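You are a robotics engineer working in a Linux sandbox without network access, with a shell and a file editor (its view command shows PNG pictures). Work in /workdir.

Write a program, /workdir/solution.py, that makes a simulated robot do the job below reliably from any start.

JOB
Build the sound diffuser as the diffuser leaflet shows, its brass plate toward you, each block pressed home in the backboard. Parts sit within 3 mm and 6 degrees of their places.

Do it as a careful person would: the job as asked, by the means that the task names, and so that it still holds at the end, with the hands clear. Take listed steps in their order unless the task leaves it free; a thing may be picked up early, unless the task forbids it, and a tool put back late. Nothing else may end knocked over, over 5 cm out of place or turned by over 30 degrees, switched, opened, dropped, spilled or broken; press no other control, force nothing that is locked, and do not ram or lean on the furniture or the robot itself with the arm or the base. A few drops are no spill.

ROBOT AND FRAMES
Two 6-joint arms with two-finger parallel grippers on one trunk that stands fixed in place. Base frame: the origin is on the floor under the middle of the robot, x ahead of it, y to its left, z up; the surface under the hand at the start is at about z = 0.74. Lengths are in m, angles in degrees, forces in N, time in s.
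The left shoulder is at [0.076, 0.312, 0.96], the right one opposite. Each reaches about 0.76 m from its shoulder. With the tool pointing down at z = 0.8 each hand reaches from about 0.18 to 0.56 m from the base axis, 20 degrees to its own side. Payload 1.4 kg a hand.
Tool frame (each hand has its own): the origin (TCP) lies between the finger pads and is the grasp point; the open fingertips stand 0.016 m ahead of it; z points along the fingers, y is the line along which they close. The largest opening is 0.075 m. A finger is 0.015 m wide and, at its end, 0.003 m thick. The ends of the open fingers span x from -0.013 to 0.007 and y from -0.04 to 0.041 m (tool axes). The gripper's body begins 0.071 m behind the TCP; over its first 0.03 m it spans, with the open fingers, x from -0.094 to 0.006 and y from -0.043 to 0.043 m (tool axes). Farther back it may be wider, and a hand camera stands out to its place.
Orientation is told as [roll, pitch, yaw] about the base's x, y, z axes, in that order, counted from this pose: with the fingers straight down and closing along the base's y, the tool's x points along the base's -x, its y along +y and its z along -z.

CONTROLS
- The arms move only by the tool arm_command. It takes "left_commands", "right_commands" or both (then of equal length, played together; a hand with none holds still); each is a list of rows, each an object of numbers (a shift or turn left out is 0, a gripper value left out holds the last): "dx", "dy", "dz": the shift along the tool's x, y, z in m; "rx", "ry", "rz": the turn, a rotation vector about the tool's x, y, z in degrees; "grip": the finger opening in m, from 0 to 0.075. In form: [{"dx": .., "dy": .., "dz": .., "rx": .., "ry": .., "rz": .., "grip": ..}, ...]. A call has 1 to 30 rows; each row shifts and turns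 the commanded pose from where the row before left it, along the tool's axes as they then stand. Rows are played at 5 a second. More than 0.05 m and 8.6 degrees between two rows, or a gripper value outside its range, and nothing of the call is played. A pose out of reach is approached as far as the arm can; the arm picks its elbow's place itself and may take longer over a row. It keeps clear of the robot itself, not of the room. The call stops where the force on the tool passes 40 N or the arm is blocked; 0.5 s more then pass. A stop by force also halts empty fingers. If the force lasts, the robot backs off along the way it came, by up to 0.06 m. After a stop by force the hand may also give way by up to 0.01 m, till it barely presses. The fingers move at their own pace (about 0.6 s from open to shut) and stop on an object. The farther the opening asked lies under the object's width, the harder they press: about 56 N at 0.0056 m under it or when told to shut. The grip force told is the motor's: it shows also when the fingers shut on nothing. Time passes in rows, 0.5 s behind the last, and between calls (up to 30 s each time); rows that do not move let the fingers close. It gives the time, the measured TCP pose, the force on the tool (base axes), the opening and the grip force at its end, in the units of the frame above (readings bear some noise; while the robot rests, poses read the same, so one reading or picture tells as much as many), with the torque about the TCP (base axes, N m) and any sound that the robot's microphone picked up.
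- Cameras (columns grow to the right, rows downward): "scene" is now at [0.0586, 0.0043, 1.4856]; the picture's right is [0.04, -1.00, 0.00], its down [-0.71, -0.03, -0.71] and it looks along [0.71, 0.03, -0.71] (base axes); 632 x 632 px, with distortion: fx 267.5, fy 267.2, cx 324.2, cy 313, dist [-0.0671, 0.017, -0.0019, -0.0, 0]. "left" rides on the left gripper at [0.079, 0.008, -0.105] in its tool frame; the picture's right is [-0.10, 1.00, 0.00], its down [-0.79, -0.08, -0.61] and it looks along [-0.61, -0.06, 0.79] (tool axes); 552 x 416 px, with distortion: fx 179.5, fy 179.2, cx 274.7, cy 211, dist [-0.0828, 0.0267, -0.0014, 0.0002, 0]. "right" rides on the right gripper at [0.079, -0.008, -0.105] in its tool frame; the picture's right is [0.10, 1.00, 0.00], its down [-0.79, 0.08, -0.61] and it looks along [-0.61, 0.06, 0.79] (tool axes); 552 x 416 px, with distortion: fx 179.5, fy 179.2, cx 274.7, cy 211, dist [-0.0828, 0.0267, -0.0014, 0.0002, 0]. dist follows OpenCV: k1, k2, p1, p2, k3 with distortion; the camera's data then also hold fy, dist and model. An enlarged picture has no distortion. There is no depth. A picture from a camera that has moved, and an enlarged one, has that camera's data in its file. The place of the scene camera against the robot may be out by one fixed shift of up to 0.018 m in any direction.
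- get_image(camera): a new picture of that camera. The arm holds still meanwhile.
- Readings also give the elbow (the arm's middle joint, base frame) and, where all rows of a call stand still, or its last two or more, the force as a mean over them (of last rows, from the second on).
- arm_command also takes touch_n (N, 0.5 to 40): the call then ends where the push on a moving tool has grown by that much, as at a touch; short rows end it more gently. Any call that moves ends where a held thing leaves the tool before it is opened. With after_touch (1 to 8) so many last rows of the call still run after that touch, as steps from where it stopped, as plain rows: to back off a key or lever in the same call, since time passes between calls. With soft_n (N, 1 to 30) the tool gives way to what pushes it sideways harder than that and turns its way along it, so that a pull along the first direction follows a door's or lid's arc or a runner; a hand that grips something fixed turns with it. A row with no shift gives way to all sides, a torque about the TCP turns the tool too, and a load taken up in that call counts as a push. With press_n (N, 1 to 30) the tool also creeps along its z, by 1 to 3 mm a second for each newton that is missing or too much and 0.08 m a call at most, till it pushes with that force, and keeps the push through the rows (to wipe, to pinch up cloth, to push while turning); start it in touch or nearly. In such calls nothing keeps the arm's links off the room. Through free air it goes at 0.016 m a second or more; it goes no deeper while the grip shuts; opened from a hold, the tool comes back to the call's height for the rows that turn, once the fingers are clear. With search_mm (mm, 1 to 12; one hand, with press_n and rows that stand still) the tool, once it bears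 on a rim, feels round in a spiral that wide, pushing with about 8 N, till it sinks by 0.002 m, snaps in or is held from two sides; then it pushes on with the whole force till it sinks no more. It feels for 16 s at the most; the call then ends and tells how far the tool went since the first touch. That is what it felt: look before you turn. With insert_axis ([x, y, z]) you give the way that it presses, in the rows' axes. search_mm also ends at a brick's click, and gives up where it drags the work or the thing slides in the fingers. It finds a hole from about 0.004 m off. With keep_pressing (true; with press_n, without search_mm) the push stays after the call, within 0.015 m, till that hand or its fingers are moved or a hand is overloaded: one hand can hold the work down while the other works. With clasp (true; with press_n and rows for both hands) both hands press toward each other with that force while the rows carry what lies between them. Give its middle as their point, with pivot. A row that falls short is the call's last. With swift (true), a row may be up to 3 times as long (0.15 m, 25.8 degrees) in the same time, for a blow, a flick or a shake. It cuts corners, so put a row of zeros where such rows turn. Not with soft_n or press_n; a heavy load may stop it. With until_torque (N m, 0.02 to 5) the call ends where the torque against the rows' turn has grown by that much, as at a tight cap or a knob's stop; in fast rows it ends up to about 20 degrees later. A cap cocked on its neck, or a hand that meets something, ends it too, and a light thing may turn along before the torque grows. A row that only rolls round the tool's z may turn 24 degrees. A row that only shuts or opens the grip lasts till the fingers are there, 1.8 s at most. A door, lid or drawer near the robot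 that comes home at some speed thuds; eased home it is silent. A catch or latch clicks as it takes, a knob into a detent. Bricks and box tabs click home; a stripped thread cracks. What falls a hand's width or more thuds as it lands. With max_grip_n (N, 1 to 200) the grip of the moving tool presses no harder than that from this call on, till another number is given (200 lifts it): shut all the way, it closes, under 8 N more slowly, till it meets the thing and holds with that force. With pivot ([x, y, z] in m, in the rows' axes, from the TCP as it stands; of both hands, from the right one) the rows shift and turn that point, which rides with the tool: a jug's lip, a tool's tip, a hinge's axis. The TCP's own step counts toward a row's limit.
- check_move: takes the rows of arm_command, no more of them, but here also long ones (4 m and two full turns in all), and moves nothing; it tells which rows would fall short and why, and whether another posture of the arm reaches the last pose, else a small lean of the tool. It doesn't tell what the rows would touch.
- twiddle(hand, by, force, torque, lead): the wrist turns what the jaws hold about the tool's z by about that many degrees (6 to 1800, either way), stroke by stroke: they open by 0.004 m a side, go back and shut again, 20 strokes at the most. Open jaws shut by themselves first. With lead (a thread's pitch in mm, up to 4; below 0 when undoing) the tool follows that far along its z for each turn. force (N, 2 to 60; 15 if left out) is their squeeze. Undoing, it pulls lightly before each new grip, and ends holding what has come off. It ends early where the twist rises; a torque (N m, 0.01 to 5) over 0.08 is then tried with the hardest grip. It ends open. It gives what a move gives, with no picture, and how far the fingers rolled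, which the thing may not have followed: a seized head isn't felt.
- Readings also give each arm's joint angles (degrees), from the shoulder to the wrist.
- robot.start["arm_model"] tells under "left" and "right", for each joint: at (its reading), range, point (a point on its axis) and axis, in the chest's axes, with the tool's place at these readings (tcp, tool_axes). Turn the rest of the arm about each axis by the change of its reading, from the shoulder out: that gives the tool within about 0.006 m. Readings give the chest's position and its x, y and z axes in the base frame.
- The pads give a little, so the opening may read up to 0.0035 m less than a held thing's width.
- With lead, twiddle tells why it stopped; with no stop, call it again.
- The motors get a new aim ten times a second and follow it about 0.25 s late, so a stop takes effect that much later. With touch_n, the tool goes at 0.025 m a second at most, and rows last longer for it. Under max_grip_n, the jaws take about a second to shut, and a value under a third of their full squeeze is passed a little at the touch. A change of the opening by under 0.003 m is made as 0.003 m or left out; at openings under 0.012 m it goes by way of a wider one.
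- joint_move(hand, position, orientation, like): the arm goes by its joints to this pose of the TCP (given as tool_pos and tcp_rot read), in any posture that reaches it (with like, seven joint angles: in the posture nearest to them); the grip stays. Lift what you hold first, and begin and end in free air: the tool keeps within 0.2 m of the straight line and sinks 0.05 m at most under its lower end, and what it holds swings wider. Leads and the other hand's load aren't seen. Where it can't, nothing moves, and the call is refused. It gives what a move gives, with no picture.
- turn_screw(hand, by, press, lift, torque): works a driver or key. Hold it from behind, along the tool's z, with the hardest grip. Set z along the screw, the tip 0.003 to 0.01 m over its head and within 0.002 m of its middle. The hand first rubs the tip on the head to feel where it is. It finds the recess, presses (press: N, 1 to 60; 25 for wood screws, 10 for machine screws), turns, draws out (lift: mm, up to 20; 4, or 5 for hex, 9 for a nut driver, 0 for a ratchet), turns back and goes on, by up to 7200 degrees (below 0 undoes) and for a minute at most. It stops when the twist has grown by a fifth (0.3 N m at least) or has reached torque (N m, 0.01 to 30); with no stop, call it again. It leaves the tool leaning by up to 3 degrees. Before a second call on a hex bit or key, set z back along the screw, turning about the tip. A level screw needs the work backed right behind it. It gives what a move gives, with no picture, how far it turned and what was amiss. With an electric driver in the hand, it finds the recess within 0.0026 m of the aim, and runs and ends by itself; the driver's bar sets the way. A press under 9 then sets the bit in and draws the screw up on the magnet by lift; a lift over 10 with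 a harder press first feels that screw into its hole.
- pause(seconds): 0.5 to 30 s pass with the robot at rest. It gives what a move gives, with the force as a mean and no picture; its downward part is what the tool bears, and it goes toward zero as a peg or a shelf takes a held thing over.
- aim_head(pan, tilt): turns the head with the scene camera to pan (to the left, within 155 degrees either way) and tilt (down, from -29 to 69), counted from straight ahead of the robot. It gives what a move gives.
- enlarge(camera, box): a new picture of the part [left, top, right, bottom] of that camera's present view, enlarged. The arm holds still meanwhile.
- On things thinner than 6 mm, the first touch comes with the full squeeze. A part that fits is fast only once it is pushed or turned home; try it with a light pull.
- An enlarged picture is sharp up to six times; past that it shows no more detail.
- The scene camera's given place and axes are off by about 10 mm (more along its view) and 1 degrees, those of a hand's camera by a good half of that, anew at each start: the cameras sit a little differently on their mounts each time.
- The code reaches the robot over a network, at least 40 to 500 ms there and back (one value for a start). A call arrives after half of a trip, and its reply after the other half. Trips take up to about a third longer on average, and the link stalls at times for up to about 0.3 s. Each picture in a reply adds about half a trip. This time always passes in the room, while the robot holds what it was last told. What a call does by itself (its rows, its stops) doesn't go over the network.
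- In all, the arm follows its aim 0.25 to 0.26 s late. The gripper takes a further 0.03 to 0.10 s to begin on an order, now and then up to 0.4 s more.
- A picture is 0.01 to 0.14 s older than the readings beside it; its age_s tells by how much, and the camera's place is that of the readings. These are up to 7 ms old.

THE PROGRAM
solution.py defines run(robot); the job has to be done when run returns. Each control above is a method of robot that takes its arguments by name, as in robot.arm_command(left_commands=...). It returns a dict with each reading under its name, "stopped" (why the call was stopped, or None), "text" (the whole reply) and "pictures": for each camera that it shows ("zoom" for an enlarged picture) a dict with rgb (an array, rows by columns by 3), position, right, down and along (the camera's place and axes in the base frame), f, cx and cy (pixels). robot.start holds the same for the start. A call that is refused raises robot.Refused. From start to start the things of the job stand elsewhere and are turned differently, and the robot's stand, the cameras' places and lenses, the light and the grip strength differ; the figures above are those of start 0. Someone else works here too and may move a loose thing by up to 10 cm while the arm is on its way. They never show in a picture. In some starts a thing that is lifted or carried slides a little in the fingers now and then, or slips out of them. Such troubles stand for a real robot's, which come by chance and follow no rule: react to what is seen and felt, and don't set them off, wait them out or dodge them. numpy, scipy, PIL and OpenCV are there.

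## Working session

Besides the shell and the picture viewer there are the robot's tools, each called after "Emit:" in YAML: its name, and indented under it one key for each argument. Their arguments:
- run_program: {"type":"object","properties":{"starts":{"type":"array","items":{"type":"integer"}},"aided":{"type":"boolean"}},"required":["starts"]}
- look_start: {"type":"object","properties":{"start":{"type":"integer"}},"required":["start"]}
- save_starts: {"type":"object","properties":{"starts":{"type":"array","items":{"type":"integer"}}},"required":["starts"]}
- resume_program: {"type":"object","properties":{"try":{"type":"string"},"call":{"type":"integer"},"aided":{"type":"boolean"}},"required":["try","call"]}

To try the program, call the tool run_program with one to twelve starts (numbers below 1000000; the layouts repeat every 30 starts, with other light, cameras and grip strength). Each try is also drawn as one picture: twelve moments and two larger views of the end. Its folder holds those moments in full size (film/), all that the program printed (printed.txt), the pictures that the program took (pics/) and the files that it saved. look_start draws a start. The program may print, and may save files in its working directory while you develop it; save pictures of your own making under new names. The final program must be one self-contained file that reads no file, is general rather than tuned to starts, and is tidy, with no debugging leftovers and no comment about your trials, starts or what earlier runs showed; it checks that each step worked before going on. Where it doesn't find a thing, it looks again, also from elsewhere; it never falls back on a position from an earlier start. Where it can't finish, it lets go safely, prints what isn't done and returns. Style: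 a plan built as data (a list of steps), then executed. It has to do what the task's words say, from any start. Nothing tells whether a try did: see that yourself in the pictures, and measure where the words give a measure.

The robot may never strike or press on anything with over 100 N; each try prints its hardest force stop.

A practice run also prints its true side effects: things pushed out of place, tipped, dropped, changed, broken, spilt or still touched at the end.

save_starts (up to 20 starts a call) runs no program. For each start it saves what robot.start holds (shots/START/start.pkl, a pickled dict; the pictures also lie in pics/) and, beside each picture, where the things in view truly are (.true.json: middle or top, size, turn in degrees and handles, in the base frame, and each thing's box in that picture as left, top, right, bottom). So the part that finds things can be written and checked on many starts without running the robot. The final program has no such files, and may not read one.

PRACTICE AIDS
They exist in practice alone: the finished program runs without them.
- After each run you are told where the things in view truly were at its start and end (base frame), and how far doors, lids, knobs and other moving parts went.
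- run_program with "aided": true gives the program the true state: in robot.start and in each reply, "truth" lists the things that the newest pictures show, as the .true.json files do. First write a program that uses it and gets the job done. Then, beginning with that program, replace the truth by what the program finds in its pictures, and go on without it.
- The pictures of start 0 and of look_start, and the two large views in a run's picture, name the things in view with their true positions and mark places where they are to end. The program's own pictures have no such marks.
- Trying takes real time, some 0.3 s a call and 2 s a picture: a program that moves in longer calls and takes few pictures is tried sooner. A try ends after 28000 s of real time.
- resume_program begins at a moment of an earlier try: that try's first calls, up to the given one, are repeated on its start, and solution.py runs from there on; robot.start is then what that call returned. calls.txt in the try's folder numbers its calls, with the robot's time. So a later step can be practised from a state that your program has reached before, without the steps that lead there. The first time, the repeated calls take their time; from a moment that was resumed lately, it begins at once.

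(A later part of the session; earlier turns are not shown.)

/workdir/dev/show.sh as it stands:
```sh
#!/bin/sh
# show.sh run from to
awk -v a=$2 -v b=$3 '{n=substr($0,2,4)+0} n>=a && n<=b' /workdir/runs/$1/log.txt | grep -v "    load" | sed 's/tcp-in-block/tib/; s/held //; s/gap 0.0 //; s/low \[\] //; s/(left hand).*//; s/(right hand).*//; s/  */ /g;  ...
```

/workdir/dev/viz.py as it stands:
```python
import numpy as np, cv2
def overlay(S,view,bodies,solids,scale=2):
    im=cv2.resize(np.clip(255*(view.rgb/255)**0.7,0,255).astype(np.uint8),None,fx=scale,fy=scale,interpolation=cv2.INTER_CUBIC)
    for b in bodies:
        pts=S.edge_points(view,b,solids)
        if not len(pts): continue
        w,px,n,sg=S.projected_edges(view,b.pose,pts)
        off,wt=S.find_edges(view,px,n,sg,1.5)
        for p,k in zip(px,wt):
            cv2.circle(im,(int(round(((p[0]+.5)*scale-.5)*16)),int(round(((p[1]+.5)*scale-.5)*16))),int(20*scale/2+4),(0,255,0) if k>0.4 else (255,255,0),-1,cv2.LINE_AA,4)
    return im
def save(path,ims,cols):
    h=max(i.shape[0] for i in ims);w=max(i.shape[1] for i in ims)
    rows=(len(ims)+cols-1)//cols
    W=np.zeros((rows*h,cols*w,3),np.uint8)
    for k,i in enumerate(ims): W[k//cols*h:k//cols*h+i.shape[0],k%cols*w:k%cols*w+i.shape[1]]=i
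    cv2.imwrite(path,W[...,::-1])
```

```bash
cd /workdir; for s in 1 2 5 10; do echo == $s; awk '/\] drag/{c=16} c>0{print; c--}' runs/027_start$s/log.txt | grep -v 'look\|search_by\|regroup\|survey' | cut -c1-170; grep 'forced drag' runs/027_start$s/log.txt | cut -c1-250; done 2>&1 | head -150
```

```text
== 1
[  66  125.6] drag
[  67  138.8]   move right 1 to [ 553.5 -114.4  897. ] miss [ 0.  -0.3  1.6] F [-3.1 -1.4 -0.5] gap 0.0522 
[  69  140.7]   grip 0.0 0.0 36.9 F [-1.7 -0.9  0.4]
[  70  143.2]   move right 1 to [ 553.5 -114.4  835.2] miss [-0.5  3.  -0.9] F [0.6 1.  0.1] gap 0.0 
[  71  147.1]   move right 2 to [ 503.5 -114.4  819.2] miss [10.   0.3  9.5] F [3.2 0.5 1.2] gap 0.0 
[  72  149.2]   move right 1 to [ 503.5 -114.4  867.2] miss [ 0.6 -0.2 -0.4] F [-0.7  0.2 -0.7] gap 0.0 
[  72  149.2] PRINT Seat the medium block of row 1, column 4: the medium block lay too close or too far to be taken, and has been dragged toward the open
[  73  150.6]   grip 0.052 0.0515 0.1 F [ 0.2 -0.6 -0.7]
[  74  151.7]   move right 1 to [ 503.7 -114.3  897. ] miss [4.9 2.1 4.2] F [-0.4 -0.4  0. ] gap 0.0515 
[  75  154.8]   move right 4 to [ 300. -400. 1000.] miss [ 0.1 -0.3  1.6] F [ 0.3  0.  -1.1] gap 0.0515 
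[  76  154.8] ODD medium block [0.583, -0.115, 0.792] yaw -88.0 tilt 90
[  78  154.8]  find_loose 2.9s [('m', 'FALLEN', [553, -119, 792], [-0.79, 0.61, 0.0])]
[ 203  384.7] drag
[ 204  396.5]   move left 2 to [446.  147.6 897. ] miss [-0.5  0.8  0.8] F [-3.5  0.9 -0.6] gap 0.0515 
[ 206  398.3]   grip 0.0 0.0 39.0 F [-3.1  2.5 -1.2]
[ 207  401.3]   move left 1 to [445.5 147.6 813.6] miss [-0.1 -1.7 -1.1] F [0.  0.  1.7] gap 0.0 
[ 208  405.1]   move left 2 to [402.2 172.6 797.6] miss [ 17.9 -12.8  10.6] F [ 2.  -1.9  3.7] gap 0.0 
[ 209  407.2]   move left 1 to [402.2 172.6 845.6] miss [-0.3  1.5  0.4] F [-0.1  0.1 -1.4] gap 0.0 
[ 209  407.2] PRINT Seat the extra tall block of row 2, column 2: the extra tall block lay too close or too far to be taken, and has been dragged toward the open
[ 210  408.5]   grip 0.052 0.0517 0.1 F [ 0.7 -0.4 -1.2]
[ 211  409.9]   move left 1 to [401.9 174.4 897. ] miss [ 3.1 -1.2  1.1] F [ 0.2  0.1 -1.1] gap 0.0517 
[ 212  412.4]   move left 3 to [ 300.  400. 1000.] miss [-0.   0.3  6. ] F [ 0.1  0.8 -0.6] gap 0.0517 
[ 215  412.4]  find_loose 8.6s [('e', 'FALLEN', [441, 150, 770], [-0.29, 0.96, 0.0]), ('s', 'FALLEN', [719, 109, 773], [-0.43, -0.56, 0.71])]
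[ 215  412.4] choose ('extra tall', (1, 1)) 3.0s left ('e', 'FALLEN', [441, 150, 770], [-0.29, 0.96, 0.0]) yaw -73 slant 45 z [0.21, -0.68, -0.71] tib [ 4.9 -0.  92.4] op
[  64  107.8] forced drag right ('m', 'FALLEN', [558, -115, 792], [-0.85, 0.52, 0.0]) yaw 0 slant 35 z [0.57, 0.0, -0.82] tib [-35.5   2.7  29.3] open 0.052 cost -4.1 near None [-50.   0.   0.]
[  66  125.6] forced drag right ('m', 'FALLEN', [559, -114, 792], [-0.85, 0.52, 0.0]) yaw 0 slant 35 z [0.57, 0.0, -0.82] tib [-35.5   2.7  29.3] open 0.052 cost -4.1 near None [-50.   0.   0.]
[ 199  352.0] forced drag left ('e', 'FALLEN', [442, 149, 770], [-0.29, 0.96, 0.0]) yaw -0 slant 5 z [0.09, 0.0, -1.0] tib [-35.9  -3.4  49. ] open 0.052 cost -1.0 near None [-43.3  25.    0. ]
[ 201  372.4] forced drag left ('m', 'FALLEN', [364, 93, 770], [-1.0, -0.04, -0.0]) yaw -0 slant 5 z [0.09, -0.0, -1.0] tib [-35.9   0.2  21.4] open 0.052 cost -1.0 near None [-50.   0.   0.]
[ 203  384.7] forced drag left ('e', 'FALLEN', [442, 148, 770], [-0.29, 0.96, 0.0]) yaw 0 slant 5 z [0.09, -0.0, -1.0] tib [-35.9  -3.4  48.9] open 0.052 cost -1.0 near None [-43.3  25.    0. ]
== 2
[  32   54.2] drag
[  33   60.0]   move left 1 to [656.  143.5 897. ] miss [ 0.8 -0.4  3. ] F [-3.5  1.6  0. ] gap 0.0521 
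[  35   61.5]   grip 0.0 0.0 40.0 F [-2.3  2.  -0.1]
[  36   64.4]   move left 1 to [655.9 143.6 810.5] miss [-1.1 -0.7  1.3] F [-1.2 -0.1  1.2] gap 0.0 
[  37   68.2]   move left 2 to [612.6 118.6 794.5] miss [ 3.3 -3.7 -2. ] F [ 2.2 -1.1 -0.5] gap 0.0 
[  38   70.3]   move left 1 to [612.6 118.6 842.5] miss [ 0.5  0.4 -1.1] F [-0.7  0.9 -0.5] gap 0.0 
[  38   70.3] PRINT Seat the short block of row 1, column 2: the short block lay too close or too far to be taken, and has been dragged toward the open
[  39   71.6]   grip 0.052 0.0525 0.0 F [-1.   0.3 -0.9]
[  40   72.8]   move left 1 to [613.1 118.5 897. ] miss [ 3.3 -1.5  2.9] F [0.  0.5 0.3] gap 0.0525 
[  41   76.5]   move left 5 to [ 300.  400. 1000.] miss [-0.6 -0.8  4.1] F [ 0.8 -0.8 -0.8] gap 0.0525 
[  42   76.5] ODD short block [0.636, 0.142, 0.771] yaw -79.0 tilt 60
[  44   76.5]  find_loose 2.8s [('s', 'FALLEN', [645, 147, 779], [-0.73, -0.25, 0.64])]
[ 168  280.8] drag
[ 169  287.6]   move left 1 to [616.9 146.7 897. ] miss [ 0.3 -1.6  1. ] F [ 0.9 -0.6  0.9] gap 0.0525 
[ 171  289.2]   grip 0.0 0.0 35.6 F [-0.7  0.1  0.5]
[ 172  291.9]   move left 1 to [616.7 146.7 813.2] miss [-0.2 -2.5  0.6] F [ 0.  -0.6  1.7] gap 0.0 
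[ 173  295.8]   move left 2 to [566.7 146.7 797.2] miss [ 3.7 -1.3  2.6] F [ 1.9 -0.5 -0.1] gap 0.0 
[ 174  297.9]   move left 1 to [566.7 146.7 845.2] miss [0.8 1.  1.1] F [-0.5  0.4  0.1] gap 0.0 
[ 174  297.9] PRINT Seat the extra tall block of row 1, column 3: the extra tall block lay too close or too far to be taken, and has been dragged toward the open
[ 175  299.1]   grip 0.052 0.0525 0.1 F [ 0.  -0.4 -1.2]
[ 176  300.4]   move left 1 to [566.9 147.9 897. ] miss [ 3.9 -0.9  4. ] F [ 0.3  0.1 -1. ] gap 0.0525 
[ 177  303.7]   move left 4 to [ 300.  400. 1000.] miss [-0.8  1.   3.3] F [ 0.2 -0.4 -1.2] gap 0.0525 
[ 180  303.7]  find_loose 2.9s [('e', 'FALLEN', [621, 146, 770], [0.04, -1.0, -0.0])]
[ 180  303.7] choose ('extra tall', (0, 2)) 1.9s left ('e', 'FALLEN', [621, 146, 770], [0.04, -1.0, -0.0]) yaw -68 slant 45 z [0.27, -0.66, -0.71] tib [-9.2 -0.  78.3] op
[ 257  451.4] drag
[ 258  459.7]   move left 1 to [549.2  42.1 902.7] miss [ 0.8  1.2 -0. ] F [-2.2  1.8 -0.5] gap 0.0525 
[ 260  461.4]   grip 0.0 0.0 37.9 F [-1.9  1.3 -0.6]
[ 261  463.4]   move left 1 to [548.9  42.1 859.9] miss [-0.8 -0.4  1.2] F [ 0.1  0.6 -0.3] gap 0.0 
[ 262  467.3]   move left 2 to [505.6  67.1 843.9] miss [1.  1.4 0.1] F [ 1.6 -1.4  0.8] gap 0.0 
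[ 263  469.4]   move left 1 to [505.6  67.1 891.9] miss [-0.1 -0.1  1. ] F [-0.5  0.2 -1.3] gap 0.0 
[ 263  469.4] PRINT Seat the extra tall block of row 2, column 2: the extra tall block lay too close or too far to be taken, and has been dragged toward the open
[ 264  470.6]   grip 0.052 0.0518 0.1 F [-0.8 -0.3 -1.3]
[ 265  474.2]   move left 5 to [ 300.  400. 1000.] miss [-0.3  0.2  4.3] F [-0.8 -0.7 -1.4] gap 0.0518 
[ 266  474.2] ODD extra tall block [0.54, 0.046, 0.809] yaw -85.0 tilt 64
[ 268  474.2]  find_loose 2.7s [('e', 'FALLEN', [554, 53, 805], [-0.23, 0.94, -0.27])]
[ 268  474.2] choose ('extra tall', (1, 1)) 3.1s left ('e', 'FALLEN', [554, 53, 805], [-0.23, 0.94, -0.27]) yaw -77 slant 50 z [0.15, -0.76, -0.64] tib [ 5.7  0.  54. ] o
[  30   43.4] forced drag left ('s', 'FALLEN', [663, 149, 770], [0.98, 0.18, 0.0]) yaw 30 slant 55 z [0.71, 0.41, -0.57] tib [-32.8  -3.4   2.9] open 0.052 cost 4.6 near None [-43.3 -25.    0. ]
[  32   54.2] forced drag left ('s', 'FALLEN', [665, 149, 770], [0.98, 0.18, 0.0]) yaw 30 slant 55 z [0.71, 0.41, -0.57] tib [-32.8  -3.5   2.9] open 0.052 cost 3.7 near None [-43.3 -25.    0. ]
[ 166  269.4] forced drag left ('e', 'FALLEN', [620, 146, 770], [0.04, -1.0, -0.0]) yaw -0 slant 35 z [0.57, -0.0, -0.82] tib [-35.5  -5.1  49.8] open 0.052 cost 14.1 near None [-50.   0.   0.]
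[ 168  280.8] forced drag left ('e', 'FALLEN', [622, 147, 770], [0.03, -1.0, -0.0]) yaw -0 slant 35 z [0.57, 0.0, -0.82] tib [-35.5  -5.1  49.8] open 0.052 cost 14.3 near None [-50.   0.   0.]
[ 255  437.9] forced drag left ('e', 'FALLEN', [555, 43, 811], [0.04, -0.87, 0.49]) yaw 0 slant 35 z [0.57, -0.0, -0.82] tib [-33.8  -4.7  68.5] open 0.052 cost 0.7 near None [-43.3  25.    0. ]
[ 257  451.4] forced drag left ('e', 'FALLEN', [554, 42, 813], [0.04, -0.87, 0.48]) yaw 0 slant 35 z [0.57, 0.0, -0.82] tib [-33.8  -4.7  68.4] open 0.052 cost 0.7 near None [-43.3  25.    0. ]
== 5
[  65  115.6] drag
[  66  120.8]   move right 1 to [ 611.  -229.6  897. ] miss [ 0.4 -0.7  0.8] F [ 2.9  0.7 -0.1] gap 0.0522 
[  68  122.8]   grip 0.0 0.0 39.8 F [4.2 1.4 0. ]
[  69  126.0]   move right 1 to [ 611.1 -229.7  813.8] miss [1.4 0.4 0.5] F [-0.6  0.3  0.7] gap 0.0 
[  70  130.2]   move right 2 to [ 586.1 -186.4  797.8] miss [12.9  0.1  8.9] F [4.2 0.6 1.9] gap 0.0 
[  71  132.6]   move right 1 to [ 586.1 -186.4  845.8] miss [-2.3 -1.4 -3.4] F [ 0.3 -0.7 -1.4] gap 0.0 
[  71  132.6] PRINT Seat the medium block of row 1, column 4: the medium block lay too close or too far to be taken, and has been dragged toward the open
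[  72  133.9]   grip 0.052 0.052 0.0 F [-0.5 -0.4 -1. ]
[  73  135.3]   move right 1 to [ 584.1 -186.4  897. ] miss [6.3 1.4 0.4] F [-0.6 -0.6 -0.5] gap 0.052 
[  74  138.6]   move right 4 to [ 300. -400. 1000.] miss [0.4 2.  6.2] F [ 1.4 -0.2  1.6] gap 0.052 
[  75  138.6] ODD medium block [0.598, -0.211, 0.77] yaw -72.0 tilt 90
[  77  138.6]  find_loose 2.6s [('m', 'FALLEN', [618, -226, 770], [0.1, -1.0, -0.0])]
[ 222  397.6] drag
[ 223  401.7]   move left 1 to [586.9 103.  897. ] miss [3.5 2.  4.3] F [-3.4  1.2 -1.5] gap 0.0525 
[ 225  403.7]   grip 0.0 0.0 38.0 F [ 1.3 -0.5 -0.2]
[ 226  406.2]   move left 1 to [586.3 103.2 828.5] miss [1.2 2.4 1.2] F [-0.1  0.5  0.3] gap 0.0 
[ 227  410.2]   move left 2 to [536.3 103.2 812.5] miss [10.2  5.3  5.4] F [2.4 0.  0.8] gap 0.0 
[ 228  412.6]   move left 1 to [536.3 103.2 860.5] miss [0.5 0.7 0.2] F [-0.7  0.6 -0.4] gap 0.0 
[ 228  412.6] PRINT Seat the extra tall block of row 2, column 2: the extra tall block lay too close or too far to be taken, and has been dragged toward the open
[ 229  413.9]   grip 0.052 0.0515 0.1 F [ 1.  -0.6 -1.5]
[ 230  415.1]   move left 1 to [536.4 103.  897. ] miss [ 5.  -1.6  1.2] F [-0.6  0.  -0.7] gap 0.0515 
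[ 231  418.5]   move left 4 to [ 300.  400. 1000.] miss [1.7 0.6 1.3] F [ 0.5 -1.1 -1.1] gap 0.0515 
[ 232  418.5] ODD extra tall block [0.551, 0.111, 0.78] yaw -82.0 tilt 92
[ 232  418.5] ODD short block [0.525, 0.156, 0.768] yaw -82.0 tilt 0
[ 234  418.5]  find_loose 3.2s [('e', 'FALLEN', [579, 105, 776], [0.99, 0.1, -0.04])]
[  63  105.7] forced drag right ('m', 'FALLEN', [613, -230, 770], [-0.09, -1.0, -0.0]) yaw -0 slant 25 z [0.42, 0.0, -0.91] tib [-36.1  -2.2  25.2] open 0.052 cost 24.1 near None [-25.   43.3   0. ]
[  65  115.6] forced drag right ('m', 'FALLEN', [613, -230, 770], [-0.1, -1.0, -0.0]) yaw -0 slant 25 z [0.42, 0.0, -0.91] tib [-36.1  -2.2  25.2] open 0.052 cost 24.1 near None [-25.   43.3   0. ]
[ 220  388.7] forced drag left ('e', 'FALLEN', [593, 104, 774], [0.98, 0.2, -0.08]) yaw -0 slant 35 z [0.57, 0.0, -0.82] tib [-17.5  33.7  42. ] open 0.052 cost 90.4 near None [-50.   0.   0.]
[ 222  397.6] forced drag left ('e', 'FALLEN', [589, 103, 781], [0.98, 0.2, -0.09]) yaw -0 slant 25 z [0.42, 0.0, -0.91] tib [-18.2  34.3  44.5] open 0.052 cost 23.4 near None [-50.   0.   0.]
== 10
[  68  122.0] drag
[  69  134.7]   move right 1 to [ 571.3 -114.9  897. ] miss [-2.9 -0.3 -0.1] F [-4.2 -2.1  0.4] gap 0.0522 
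[  71  136.4]   grip 0.0 0.0 37.8 F [-3.4 -0.9 -0.9]
[  72  138.9]   move right 1 to [ 571.5 -114.9  835.2] miss [-2.1  0.6 -0.1] F [-0.2 -0.1  0.6] gap 0.0 
[  73  142.8]   move right 2 to [ 521.5 -114.9  819.2] miss [11.8 -0.6  9.7] F [ 3.  -0.2  1. ] gap 0.0 
[  74  145.0]   move right 1 to [ 521.5 -114.9  867.2] miss [ 0.2 -0.2 -0.8] F [-0.4  0.3 -1. ] gap 0.0 
[  74  145.0] PRINT Seat the medium block of row 1, column 4: the medium block lay too close or too far to be taken, and has been dragged toward the open
[  75  146.2]   grip 0.052 0.0515 0.1 F [ 1.  -0.1 -1.6]
[  76  147.4]   move right 1 to [ 520.7 -115.2  897. ] miss [4.2 1.6 3.1] F [ 0.2 -0.3 -0.3] gap 0.0515 
[  77  150.7]   move right 4 to [ 300. -400. 1000.] miss [0.2 2.1 4.6] F [ 0.   0.2 -0.7] gap 0.0515 
[  78  150.7] ODD medium block [0.58, -0.114, 0.792] yaw -75.0 tilt 90
[  80  150.7]  find_loose 3.1s [('m', 'FALLEN', [569, -117, 792], [-0.36, 0.93, 0.0])]
[ 141  268.0] drag
[ 142  275.0]   move right 1 to [ 544.4 -246.6  897. ] miss [ 0.5 -1.   0.2] F [-2.2 -0.3 -0.3] gap 0.0521 
[ 144  276.8]   grip 0.0 0.0 39.0 F [-2.   0.1 -1. ]
[ 145  279.7]   move right 1 to [ 544.1 -246.7  813.8] miss [-1.9  1.7 -1.4] F [-0.3 -0.2  0.6] gap 0.0 
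[ 146  283.6]   move right 2 to [ 500.8 -221.7  797.8] miss [12.2 -7.   8.6] F [ 1.8 -1.4  1.7] gap 0.0 
[ 147  285.8]   move right 1 to [ 500.8 -221.7  845.8] miss [1.7 0.4 1. ] F [-0.4  0.2 -0.7] gap 0.0 
[ 147  285.8] PRINT Seat the tall block of row 1, column 5: the tall block lay too close or too far to be taken, and has been dragged toward the open
[ 148  287.1]   grip 0.052 0.0521 0.1 F [-0.3 -0.2 -1. ]
[ 149  288.4]   move right 1 to [ 502.2 -220.9  897. ] miss [7.4 0.9 2.9] F [-0.5  0.2 -1.1] gap 0.0521 
[ 150  291.1]   move right 3 to [ 300. -400. 1000.] miss [ 0.2 -0.9  2. ] F [0.6 0.3 1. ] gap 0.0521 
[ 153  291.1]  find_loose 2.9s [('t', 'FALLEN', [546, -247, 770], [-0.13, -0.99, -0.0])]
[ 153  291.1] choose ('tall', (0, 4)) 9.7s right ('e', 505, -376, 762, 7) yaw 7 slant 25 z [0.42, 0.05, -0.91] tib [-3.  -0.  93.8] open 0.055999999999999994 cost 1.3 nea
[ 240  478.2] drag
[ 241  482.3]   move left 1 to [495.8 108.9 897. ] miss [-2.8 -2.2 -1.2] F [ 2.6 -0.8  1. ] gap 0.0524 
[ 243  484.1]   grip 0.0 0.0 36.1 F [ 2.4 -0.8  0.6]
[ 244  487.2]   move left 1 to [495.9 109.  813.8] miss [-0.  -1.2 -1.3] F [ 0.4 -0.5  1. ] gap 0.0 
[ 245  490.9]   move left 2 to [445.9 109.  797.8] miss [14.8 -2.6  9.1] F [2.4 0.1 1.1] gap 0.0 
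[ 246  493.0]   move left 1 to [445.9 109.  845.8] miss [ 0.2 -0.7  1.2] F [-0.7 -0.1 -1.9] gap 0.0 
[ 246  493.0] PRINT Seat the extra tall block of row 1, column 3: the extra tall block lay too close or too far to be taken, and has been dragged toward the open
[ 247  494.1]   grip 0.052 0.0522 0.0 F [-0.3 -0.4 -1. ]
[ 248  495.4]   move left 1 to [445.6 108.1 897. ] miss [ 4.  -1.4  3.6] F [-0.4  0.8 -1. ] gap 0.0522 
[ 249  498.5]   move left 4 to [ 300.  400. 1000.] miss [-1.  -1.4  3. ] F [ 1.  -0.3 -0.9] gap 0.0522 
[ 250  498.5] ODD extra tall block [0.507, 0.12, 0.77] yaw 107.0 tilt 90
[ 252  498.5]  find_loose 2.6s [('e', 'FALLEN', [490, 110, 770], [-0.98, -0.19, -0.0])]
[ 328  643.4] drag
[ 329  659.7]   move left 3 to [438.6 161.6 897. ] miss [-0.2  0.9 -7.1] F [-2.   1.4  0. ] gap 0.0519 
[ 331  661.5]   grip 0.0 0.0 39.7 F [-2.9  0.4 -0.4]
[ 332  663.8]   move left 1 to [440.2 163.6 840.7] miss [-0.1  0.1 -4.4] F [ 0.3 -0.5  0.3] gap 0.0 
[ 333  667.5]   move left 2 to [390.2 163.6 824.7] miss [6.  1.8 7.2] F [ 0.9 -0.3  0.6] gap 0.0 
[ 334  669.6]   move left 1 to [390.2 163.6 872.7] miss [ 0.5 -0.6  0.2] F [-0.8 -0.2 -0.8] gap 0.0 
[ 334  669.6] PRINT Seat the extra tall block of row 2, column 2: the medium block lay too close or too far to be taken, and has been dragged toward the open
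[ 335  670.9]   grip 0.052 0.0522 0.1 F [-0.2  0.7 -0.6]
[ 336  671.9]   move left 1 to [390.2 163.4 897. ] miss [ 5.1 -1.5 -0.4] F [ 1.1  0.1 -0.3] gap 0.0522 
[ 337  674.4]   move left 3 to [ 300.  400. 1000.] miss [-1.6  0.9  2.7] F [ 0.5  0.  -1. ] gap 0.0522 
```

```bash
cd /workdir; grep -n "ended far\|did not snap" runs/027_*/log.txt | cut -c1-120; dev/show.sh 027_start2 268 330 210 | grep -v '  look' | head -70
```

```text
runs/027_start10/log.txt:464:[ 324  642.2] PRINT Seat the extra tall block of row 2, column 2: the left hand ended far f
runs/027_start2/log.txt:395:[ 284  510.8] PRINT Seat the extra tall block of row 2, column 2: the left hand ended far fr
runs/027_start2/log.txt:397:[ 285  512.2] PRINT Seat the extra tall block of row 2, column 2: the left hand ended far fr
runs/027_start2/log.txt:453:[ 326  580.4] PRINT Seat the extra tall block of row 2, column 2: the extra tall block did n
runs/027_start5/log.txt:412:[ 292  541.5] PRINT Seat the extra tall block of row 2, column 2: the extra tall block did n
[268 474.2] find_loose 2.7s [('e', 'FALLEN', [554, 53, 805], [-0.23, 0.94, -0.27])]
[268 474.2] survey 2.9s board [531.5 -30.7 772. ] -0.0 [('t', 462, -285, 762, -5), ('t', 542, -285, 762, 84), ('m', 541, -211, 762, 0), ('m', 462, 149, 762, 7), ('s', 541, 149, 762, 1), ('t', 522, 300, 762, 0),
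[268 474.2] search_by_hand
[268 474.2] choose ('extra tall', (1, 1)) 3.1s left ('e', 'FALLEN', [554, 53, 805], [-0.23, 0.94, -0.27]) yaw -77 slant 50 z [0.15, -0.76, -0.64] tib [5.7 0. 54. ] open 0.055999999999999994 cost 13.6 near 0.01
[269 484.6] move left 5 to [552.5 57.9 897. ] miss [1.2 0.1 1. ] F [-2.8 1.2 0.4] gap 0.0558 
[270 484.6] look left 0.9s sup 0.62 n 340 err [16.4 11.6 0. ] [0.6 0.1 0.3] 
[270 484.6] find_loose 1.4s []
[270 484.6] examine 2.3s ('e', 'FALLEN', [554, 53, 805], [-0.23, 0.94, -0.27]) -> ('e', 'FALLEN', [554, 53, 805], [-0.23, 0.94, -0.27]) KEPT
[270 484.6] choose ('extra tall', (1, 1)) 3.1s left ('e', 'FALLEN', [554, 53, 805], [-0.23, 0.94, -0.27]) yaw -77 slant 50 z [0.15, -0.76, -0.64] tib [5.7 0. 54. ] open 0.055999999999999994 cost 13.6 near 0.01
[270 484.6] pick
[271 491.4] move left 1 to [552.5 57.9 897. ] miss [1.8 1.7 0.6] F [0.1 -0.2 0.4] gap 0.0558 
[272 491.4] look left 0.2s sup 0.77 n 316 err [14.9 9.2 0.4] [0.5 0.1 -0.1] 
[273 493.0] move left 1 to [552.7 54.7 865.1] miss [-0.4 0.8 -1.4] F [0.6 0.8 1.2] gap 0.0558 
[274 493.0] look left 0.2s sup 0.72 n 314 err [16.4 11.8 -0. ] [0.4 -0. 0.4] low [('medium block', 9, 0.27), ('extra tall block', 85, 0.53)] 
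[275 495.6] move left 1 to [552.7 54.7 811.5] miss [1.1 0.9 -0.6] F [0. 0.3 0.5] gap 0.0558 
[276 496.6] grip 0.0 0.0396 52.3 F [0. 0.3 2.4]
[276 496.6] put_down
[276 496.6] place_for 0.1s ('e', 372, 329, 752, -60) yaw -60 slant 51 z [-0.39, 0.67, -0.63] cost 8.6
[277 498.6] move left 1 to [554. 55.3 897.8] miss [3.6 -0.4 0.7] F [0.3 0.2 -1.4] gap 0.0396 off [-9.5 -10. 134.6] rot [-72.7 -86.4 -59.5] tib [6.2 0. 54.3]
[278 503.1] move left 5 to [372.2 327.5 832.6] miss [-2. -0.1 -1.9] F [-1.1 -0.9 0.4] gap 0.0396 off [-121.2 275.7 4.1] rot [-2.9 -3.3 -59.9] tib [6.2 0. 54.3]
[279 503.1] LOAD 0.67 tib change [0.8 1.4 -2.3] [-0. -3.7 0.5]
[279 503.1] place_for 0.1s ('e', 372, 329, 752, -60) yaw -60 slant 51 z [-0.39, 0.67, -0.64] cost 9.2
[280 504.6] move left 1 to [371.6 331.4 831.3] miss [-1.1 -0.4 -0.7] F [2.2 -1.1 -1.2] gap 0.0396 off [-120.1 276.5 6.2] rot [-4.4 -7.4 -59.6] tib [7. 1.4 52. ]
[281 504.6] LOAD 0.84 tib change [-4.1 -0.8 5. ] [-0.5 -6.2 0. ]
[281 504.6] place_for 0.1s ('e', 372, 269, 752, -120) yaw -119 slant 61 z [0.43, 0.76, -0.49] cost 10.8
[282 508.2] move left 5 to [373.2 270.3 872.6] miss [-1.8 2.7 -4.3] F [-0.1 0.2 -0.6] gap 0.0396 off [-119.9 218.7 39.3] rot [-5. -2.3 -119.7] tib [2.9 0.6 56.9]
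[284 510.8] PRINT Seat the extra tall block of row 2, column 2: the left hand ended far from where it was sent
[284 510.8] regroup
[285 512.2] PRINT Seat the extra tall block of row 2, column 2: the left hand ended far from where it was sent
[285 512.2] regroup
[286 513.1] move left 1 to [393.6 251.7 902.5] miss [-1.9 2.1 -0.6] F [0.8 -0.2 -1.4] gap 0.0396 off [-98.1 198.8 73.1] rot [-4.1 -3.8 -120.5] tib [2.9 0.4 56.8]
[287 518.4] move left 4 to [300. 400. 1000.] miss [-4.2 1.4 8.6] F [0.3 -0.6 -2.4] gap 0.0396 off [-136.9 348.3 232.9] rot [3. -89.1 -2.3] tib [2.9 0.4 56.8]
[288 518.4] survey 0.2s board [531.4 -30.7 772. ] 0.1 [('t', 462, -285, 762, -5), ('t', 541, -285, 762, 85), ('m', 541, -211, 762, -1), ('m', 462, 149, 762, 7), ('s', 541, 149, 762, 1), ('t', 522, 300, 762, 0),
[288 518.4] search_by_hand
[288 518.4] put_down
[288 518.4] place_for 0.1s ('e', 372, 209, 752, 60) yaw 61 slant 57 z [-0.41, -0.73, -0.55] cost 10.2
[289 523.0] move left 3 to [367.9 202.9 851. ] miss [-0.3 3.5 -5.9] F [-1.2 0.1 -0.9] gap 0.0396 off [-119.1 158.6 16.6] rot [5.5 -7.4 59.2] tib [2.9 0.4 56.8]
[291 525.0] move left 1 to [367.9 202.9 820.6] miss [-4.4 1.2 -3.2] F [-0.1 -0.6 -0.5] gap 0.0396 off [-123.5 155.6 -11.3] rot [5. -6.8 59.6] tib [3. 0.4 56.9]
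[292 526.6] move left 1 to [367.9 202.9 807.6] miss [1.3 1.6 -2.8] F [-0.4 -0.8 -0.7] gap 0.0396 off [-116.5 155.8 -23.9] rot [4.2 -7.9 59.8] tib [3. 0.4 56.9]
[293 527.7] grip 0.06 0.0594 0.1 F [-1.8 -0.7 0.7]
[293 527.7] put at ('e', 372, 209, 752, 60)
[293 527.7] choose ('extra tall', (1, 1)) 0.2s left ('e', 372, 209, 752, 60) yaw -30 slant 40 z [0.56, -0.32, -0.77] tib [-5. 0. 90.] open 0.052 cost 4.5 near None
[294 529.6] move left 1 to [371.8 203. 897.8] miss [0.3 0.8 -2.7] F [0.8 0.3 -0.7] gap 0.0594 
[295 534.4] move left 4 to [367.5 211.3 899.7] miss [0.3 2.4 2.1] F [2.1 -1.4 -0.3] gap 0.0515 
[296 534.4] ODD extra tall block [0.368, 0.206, 0.796] yaw -120.0 tilt 180
[296 534.4] look left 0.2s sup 0.85 n 321 err [12.4 9.8 0.1] [-0.3 -0.4 0.2] low [('short block', 25, 0.49)] 
[296 534.4] find_loose 1.1s []
[296 534.4] examine 1.4s ('e', 372, 209, 752, 60) -> ('e', 372, 209, 752, 60) KEPT
[296 534.4] choose ('extra tall', (1, 1)) 0.2s left ('e', 372, 209, 752, 60) yaw -30 slant 40 z [0.56, -0.32, -0.77] tib [-5. 0. 90.] open 0.052 cost 4.6 near None
[296 534.4] pick
[297 537.3] move left 1 to [367.5 211.3 899.7] miss [-0.4 2.6 -5.1] F [-0.4 0.5 0.8] gap 0.0515 
[298 537.3] look left 0.2s sup 0.83 n 351 err [11.8 9. 2.7] [-0.1 -0.2 0.4] low [('short block', 25, 0.52)] 
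[299 539.0] move left 1 to [370.1 213.8 877.7] miss [-2.1 1.3 -5.9] F [-0.8 -1.2 0.5] gap 0.0515 
[300 539.0] look left 0.2s sup 0.82 n 305 err [12.3 7.5 1.5] [-0.1 -0.3 0.2] low [('short block', 20, 0.39)] 
[301 541.2] move left 1 to [371.6 213.1 843. ] miss [-2.3 0.9 -4.1] F [-0.7 -0.4 0.9] gap 0.0515 
[302 543.2] move left 1 to [371.6 213.1 842. ] miss [4.6 -1.6 6.1] F [0. 0.6 -1.2] gap 0.0515 
[303 545.3] move left 1 to [371.6 213.1 842. ] miss [0.2 0.4 -2.6] F [-0.9 -0.6 0.2] gap 0.0515 
[304 546.5] move left 1 to [371.6 213.1 842. ] miss [-0.2 0.3 1.1] F [0.9 -0.3 -0.5] gap 0.0515 
[305 547.6] grip 0.0 0.0396 51.7 F [1.3 -0.8 -0.2]
[305 547.6] lower
[306 548.7] move left 1 to [370. 212.8 857. ] miss [5.2 -0.7 5. ] F [0.4 0.6 -2.1] gap 0.0396 off [-106.7 155.4 -0.9] rot [0.1 -1.2 -31. ] tib [-6.2 0. 91. ]
[307 552.6] move left 5 to [525.1 11.3 988.7] miss [-0.3 0.7 -0.9] F [-3.1 2. -2.5] gap 0.0396 off [-0.4 0.6 124.8] rot [-0.1 0. -0.1] tib [-6.2 0. 91. ]
[308 552.6] LOAD 0.89 tib change [0.3 0.7 12. ] [-0.3 -0.2 0.1]
[308 552.6] look left 0.2s sup 0.87 n 196 err [13. 7.4 0.1] [-0.2 -0. -0.2] off [-1.5 -0. 112.6] rot [0.2 0. -0.2] tib [-5.9 0.7 103. ]
[309 554.7] move left 1 to [523.8 12. 922. ] miss [-1.9 0.4 -4.4] F [2.7 -2.2 -1.1] gap 0.0396 off [-4.4 1.2 42.5] rot [0.5 0.4 -0.1] tib [-5.9 0.7 103. ]
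[310 554.7] look left 0.2s sup 0.91 n 250 err [13.2 7.9 -1.4] [-0.2 0. -0.2] off [-3.6 0.6 43.4] rot [0.3 0.2 -0. ] tib [-5.2 0.7 102.7]
[311 557.0] move left 1 to [524.5 12. 904.7] miss [0.9 0.5 1.4] F [-0.9 -0.1 -0.4] gap 0.0396 off [-0.5 -0.1 31.4] rot [-0.3 -0.2 0.2] tib [-5.2 0.7 102.7]
[312 557.0] look left 0.2s sup 0.92 n 254 err [12.4 5.6 0.8] [-0.2 -0.1 -0.4] off [-0.1 -2.7 34.7] rot [-0.4 -0.7 0.1] tib [-4.9 0.7 102.6]
[313 559.1] move left 1 to [524.8 12. 891.6] miss [0.1 -0.9 0.6] F [0.8 -0.4 1. ] gap 0.0396 off [-1.4 -1. 17.6] rot [-0. -0.1 0.1] tib [-4.9 0.7 102.6]
[314 559.1] look left 0.2s sup 0.93 n 286 err [12.2 5.7 0.6] [-0.3 -0.2 -0.3] off [-1.4 -0.7 19.2] rot [0.1 -0.4 0.4] tib [-3.9 0.8 102.1]
```

```bash
cd /workdir; cat dev/replay.py; dev/show.sh 027_start10 312 330 200 | grep -v '  look' | head -30; dev/show.sh 027_start5 232 294 200 | grep -v '  look\|  move\|  push' | head -40
```

```text
from S import *
import S,json,sys,glob,pickle,time
from viz import overlay,save
np.set_printoptions(precision=2,suppress=True,linewidth=200)
class FA:
    def load(s,tool=None): return Block(s.held.kind,tool@s.held.pose)
def scene_of(e):
    sc=Scene.__new__(Scene); sc.design=e['design']; sc.board=Board(Pose(*e['board']),e['design']); sc.board.seated=dict(e['seated']); sc.tray=Tray(Pose(*e['tray']))
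    sc.loose=[Block(k,Pose(R,p)) for k,R,p in e['loose']]; sc.leaflet=Box(upright(*e['leaflet'],0),np.array([0,-.1,-.02]),np.array([.1,.3,.25])); sc.arms=[]; sc.reference=e['reference']; return sc
def looks(run):
    L=pickle.load(open(f'../runs/{run}/looks.pkl','rb')); fs=[]
    for f in sorted(glob.glob(f'../runs/{run}/pics/*_zoom.json'),key=lambda f:int(f.split('/')[-1].split('_')[0])):
        j=json.load(open(f))
        if any(abs(j['f']-e['f'])<1e-6 for e in L): fs.append(f)
    if len(fs)!=len(L): print('count',len(fs),len(L))
    for e,f in zip(L,fs): e['file']=f
    return L
def load(e):
    j=json.load(open(e['file'])); j['rgb']=cv2.imread(e['file'][:-5]+'.png')[...,::-1].copy()
    arm=FA(); arm.hand=e['hand']; arm.gap=e['gap']; arm.held=e['held'] and Block(e['held'][0],Pose(*e['held'][1:]))
    return scene_of(e),arm,View(j,Pose(*e['read']).nudged(e['error']),Pose(*e['mount']))
if __name__=='__main__':
    ims=[]
    for a in sys.argv[1:]:
        run,n=a.split(':'); e=next(e for e in looks(run) if e['n']==int(n))
        for wide in (False,True):
            sc,arm,v=load(e)
            try: r=sc.match(arm,v,wide); print(a,wide,round(support_of(list(r.values())),2),[(b.name,c,round(s,2)) for b,(c,s) in r.items() if c>5],Pose(*e['read']).twist_to(v.rig)*[1e3,1e3,1e3,57,57,57])
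            except Trouble as t: print(t)
            if not wide: ims.append(overlay(S,v,[sc.board]+sc.loose,solids_of([sc.board]+sc.loose)+gripper_solids(v.rig,arm.gap),1))
    save('../pics/m.png',ims,2)
[312 620.8] grip 0.052 0.0524 0.0 F [2.4 1.2 0.4]
[312 620.8] choose ('extra tall', (1, 1)) 0.2s left ('e', 520, 210, 762, 5) yaw 5 slant 40 z [0.64, 0.05, -0.77] tib [-5. 0. 90.] open 0.052 cost 3.5 near None
[312 620.8] pick
[313 622.4] move right 1 to [546.9 -43. 903.2] miss [4.8 2.5 4.6] F [0.2 -1. -0.3] gap 0.0524 
[314 626.1] move right 5 to [300. -400. 1000.] miss [0.7 -0.8 2. ] F [0.5 1.3 -0.9] gap 0.0524 
[315 628.8] move left 3 to [515.1 210. 909.7] miss [0. -1.1 -2.1] F [-1.5 0.4 -0.2] gap 0.0517 
[316 628.8] look left 0.2s sup 0.94 n 209 err [-19.1 -16.8 1.5] [-0.1 0.3 -0.2] 
[317 630.6] move left 1 to [515. 210.4 887.7] miss [-2. 0. -1.9] F [0.6 -0.1 0.7] gap 0.0517 
[318 630.6] look left 0.2s sup 0.95 n 238 err [-18.1 -16.3 1.7] [-0.2 0.2 -0.2] 
[319 632.8] move left 1 to [515.1 210.5 853. ] miss [0.4 -0.5 -0.5] F [0.7 -0.5 0.6] gap 0.0517 
[320 634.4] grip 0.0 0.0393 52.2 F [-0.3 -0.1 2.2]
[320 634.4] lower
[321 635.7] move left 1 to [515.8 209.9 866.4] miss [1. 0.4 2. ] F [-0.2 0. -2.4] gap 0.0393 off [13.6 171.2 6.1] rot [-0.1 -0.4 4.6] tib [-4.3 -0. 90.4]
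[321 635.7] INJECT drop
[322 637.6] !! arm_command [] stopped in row 5: the thing left the tool; the commande
[322 637.6] PRINT Seat the extra tall block of row 2, column 2: injected drop
[322 637.6] regroup
[323 639.0] grip 0.052 0.0519 0.2 F [-0.8 0. 0.3]
[324 642.2] PRINT Seat the extra tall block of row 2, column 2: the left hand ended far from where it was sent
[324 642.2] regroup
[325 643.4] move left 1 to [300. 400. 1000.] miss [0.1 -1.3 -1.4] F [0.1 -0.6 -1.8] gap 0.0519 
[326 643.4] ODD extra tall block [0.54, 0.176, 0.806] yaw -90.0 tilt 0
[328 643.4] find_loose 3.3s [('e', 529, 166, 762, 0)]
[328 643.4] survey 3.6s board [508.7 -44.3 772. ] 0.2 [('t', 444, -300, 762, -4), ('t', 521, -304, 762, 79), ('t', 500, 286, 762, 1), ('s', 440, 212, 762, 0), ('s', 444, -225, 762, 1), ('s', 601, 137,
[328 643.4] search_by_hand
[328 643.4] forced drag left ('m', 'FALLEN', [435, 162, 788], [-0.09, 0.63, 0.77]) yaw -0 slant 5 z [0.09, 0.0, -1.0] tib [-30. -5. 60.9] open 0.052 cost -5.3 near None [-50. 0. 0.]
[328 643.4] drag
[329 659.7] move left 3 to [438.6 161.6 897. ] miss [-0.2 0.9 -7.1] F [-2. 1.4 0. ] gap 0.0519 
[330 659.7] look left 0.2s sup 0.91 n 375 err [-18.2 -16.5 2.2] [0. -0.3 0.1] 
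[232 418.5] ODD extra tall block [0.551, 0.111, 0.78] yaw -82.0 tilt 92
[232 418.5] ODD short block [0.525, 0.156, 0.768] yaw -82.0 tilt 0
[234 418.5] find_loose 3.2s [('e', 'FALLEN', [579, 105, 776], [0.99, 0.1, -0.04])]
[234 418.5] survey 3.5s board [539.8 -42.6 772. ] -0.0 [('t', 471, -298, 762, -4), ('e', 530, -373, 762, 7), ('t', 549, -298, 762, 82), ('m', 472, 139, 762, 7), ('s', 550, 143, 762, 7), ('t', 532, 288
[234 418.5] search_by_hand
[234 418.5] choose ('extra tall', (1, 1)) 1.1s left ('e', 'FALLEN', [579, 105, 776], [0.99, 0.1, -0.04]) yaw 7 slant 32 z [0.27, -0.46, -0.84] tib [-12.6 0. 84.1] open 0.074 cost 21.7 near -0.0
[235 428.1] move left 5 to [612.9 114.9 897. ] miss [-2.5 2.3 -8.6] F [-3.9 0.6 -1. ] gap 0.0736 
[236 428.1] look left 0.2s sup 0.83 n 261 err [26.1 -4.6 0.5] [0.3 -0.1 0.5] 
[236 428.1] find_loose 1.2s [('e', 'FALLEN', [578, 104, 777], [0.99, 0.1, -0.05])]
[236 428.1] examine 1.4s ('e', 'FALLEN', [579, 105, 776], [0.99, 0.1, -0.04]) -> ('e', 'FALLEN', [578, 104, 777], [0.99, 0.1, -0.05]) 
[236 428.1] choose ('extra tall', (1, 1)) 1.2s left ('e', 'FALLEN', [578, 104, 777], [0.99, 0.1, -0.05]) yaw 7 slant 39 z [0.43, -0.45, -0.78] tib [-19.9 0. 78.2] open 0.074 cost 25.2 near -0.0
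[236 428.1] pick
[237 432.1] move left 1 to [611.1 118.6 897. ] miss [0.4 0.2 0.6] F [-4. -0.5 -0.5] gap 0.0736 
[238 433.4] move left 1 to [606. 117.7 897. ] miss [1.9 -1. 9.9] F [1.4 -0.5 0. ] gap 0.0736 
[239 433.4] look left 0.2s sup 0.90 n 191 err [28.7 -5.9 2.1] [0.1 -0.2 0.4] 
[240 436.0] move left 1 to [605.9 117.6 833.5] miss [-2.2 -0.1 -2.8] F [0.4 -0.1 0.4] gap 0.0736 
[241 436.0] look left 0.2s sup 0.86 n 305 err [28.6 -6.4 -0.2] [0.1 0.4 0.4] 
[242 438.4] move left 1 to [605. 116.7 795.3] miss [-0.5 -0.7 0.5] F [0.6 -0.2 1.1] gap 0.0736 
[243 440.3] grip 0.0 0.0395 50.7 F [0.5 2.2 2.9]
[243 440.3] put_down
[243 440.3] place_for 8.8s ('e', 'FALLEN', [382, 439, 760], [1.0, 0.0, 0.0]) yaw 0 slant 25 z [0.42, 0.0, -0.91] cost 8.8
[244 450.6] move left 1 to [605. 116.1 827.1] miss [6.4 -0.7 6.7] F [-0.5 0.1 -2. ] gap 0.0395 off [-5.5 55. 47.1] rot [-30.4 87.4 -20.5] tib [-20.6 0. 78.1]
[245 456.0] move left 10 to [410.2 438.8 805.3] miss [-1.7 -1.3 -3.9] F [-0.8 -0.1 0.1] gap 0.0395 off [-167.8 395.4 9.2] rot [-0.5 90.3 0.1] tib [-20.6 0. 78.1]
[247 458.0] move left 1 to [410. 438.8 792. ] miss [0.8 -0.2 -2.2] F [0. 0.2 -0.3] gap 0.0395 off [-165.3 397.2 -4.3] rot [0. 90.2 -0.2] tib [-22.3 0. 77.9]
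[248 459.8] move left 1 to [410. 438.8 779. ] miss [0.6 0. 2.5] F [-0.6 -1.5 3.4] gap 0.0395 off [-165.5 397.2 -12.5] rot [-0.1 90.2 -0. ] tib [-22.3 0. 77.9]
[249 460.9] grip 0.06 0.0605 0.0 F [0.5 -0.3 1.2]
[249 460.9] put at ('e', 'FALLEN', [382, 439, 760], [1.0, 0.0, 0.0])
[249 460.9] choose ('extra tall', (1, 1)) 1.6s left ('e', 'FALLEN', [382, 439, 760], [1.0, 0.0, 0.0]) yaw -0 slant 35 z [-0.57, 0.0, -0.82] tib [-5.7 0. 16.5] open 0.055999999999999994 cost 5.7 near -
[250 463.9] move left 1 to [412.6 439.7 811.9] miss [7.3 5.2 6.9] F [0.1 0.3 -1. ] gap 0.0605 
[251 466.9] move left 2 to [348.6 438.8 827.4] miss [2.5 -0.7 -2.9] F [-2.2 -0.8 -0.3] gap 0.0565 
[252 466.9] ODD extra tall block [0.359, 0.441, 0.76] yaw -90.0 tilt 90
[252 466.9] look left 0.0s sup 0.00 n 0 err [27. -6.7 -0.1] [0. -0.1 -0. ] 
[252 466.9] find_loose 0.8s [('e', 'FALLEN', [379, 436, 760], [-1.0, -0.0, -0.0])]
[252 466.9] examine 0.8s ('e', 'FALLEN', [382, 439, 760], [1.0, 0.0, 0.0]) -> ('e', 'FALLEN', [379, 436, 760], [-1.0, -0.0, -0.0]) 
[252 466.9] choose ('extra tall', (1, 1)) 1.8s left ('e', 'FALLEN', [379, 436, 760], [-1.0, -0.0, -0.0]) yaw 0 slant 45 z [0.71, 0.0, -0.71] tib [4.9 0. 54.9] open 0.055999999999999994 cost 6.5 near -
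[252 466.9] pick
[253 471.4] move left 1 to [349.6 438. 897. ] miss [22.8 8. -13.4] F [0.3 0. 0.9] gap 0.0565 
[254 475.1] move left 3 to [374.1 435.9 897. ] miss [0.6 1.2 2.5] F [1.9 0.4 0.3] gap 0.0565 
[255 475.1] look left 0.1s sup 0.88 n 134 err [23.6 -10.9 -1.5] [-0.6 -0.7 0.7] 
[256 477.8] move left 1 to [375.8 434.4 805.4] miss [-2.5 -3. -3.7] F [0.1 0.4 0.6] gap 0.0565 
```

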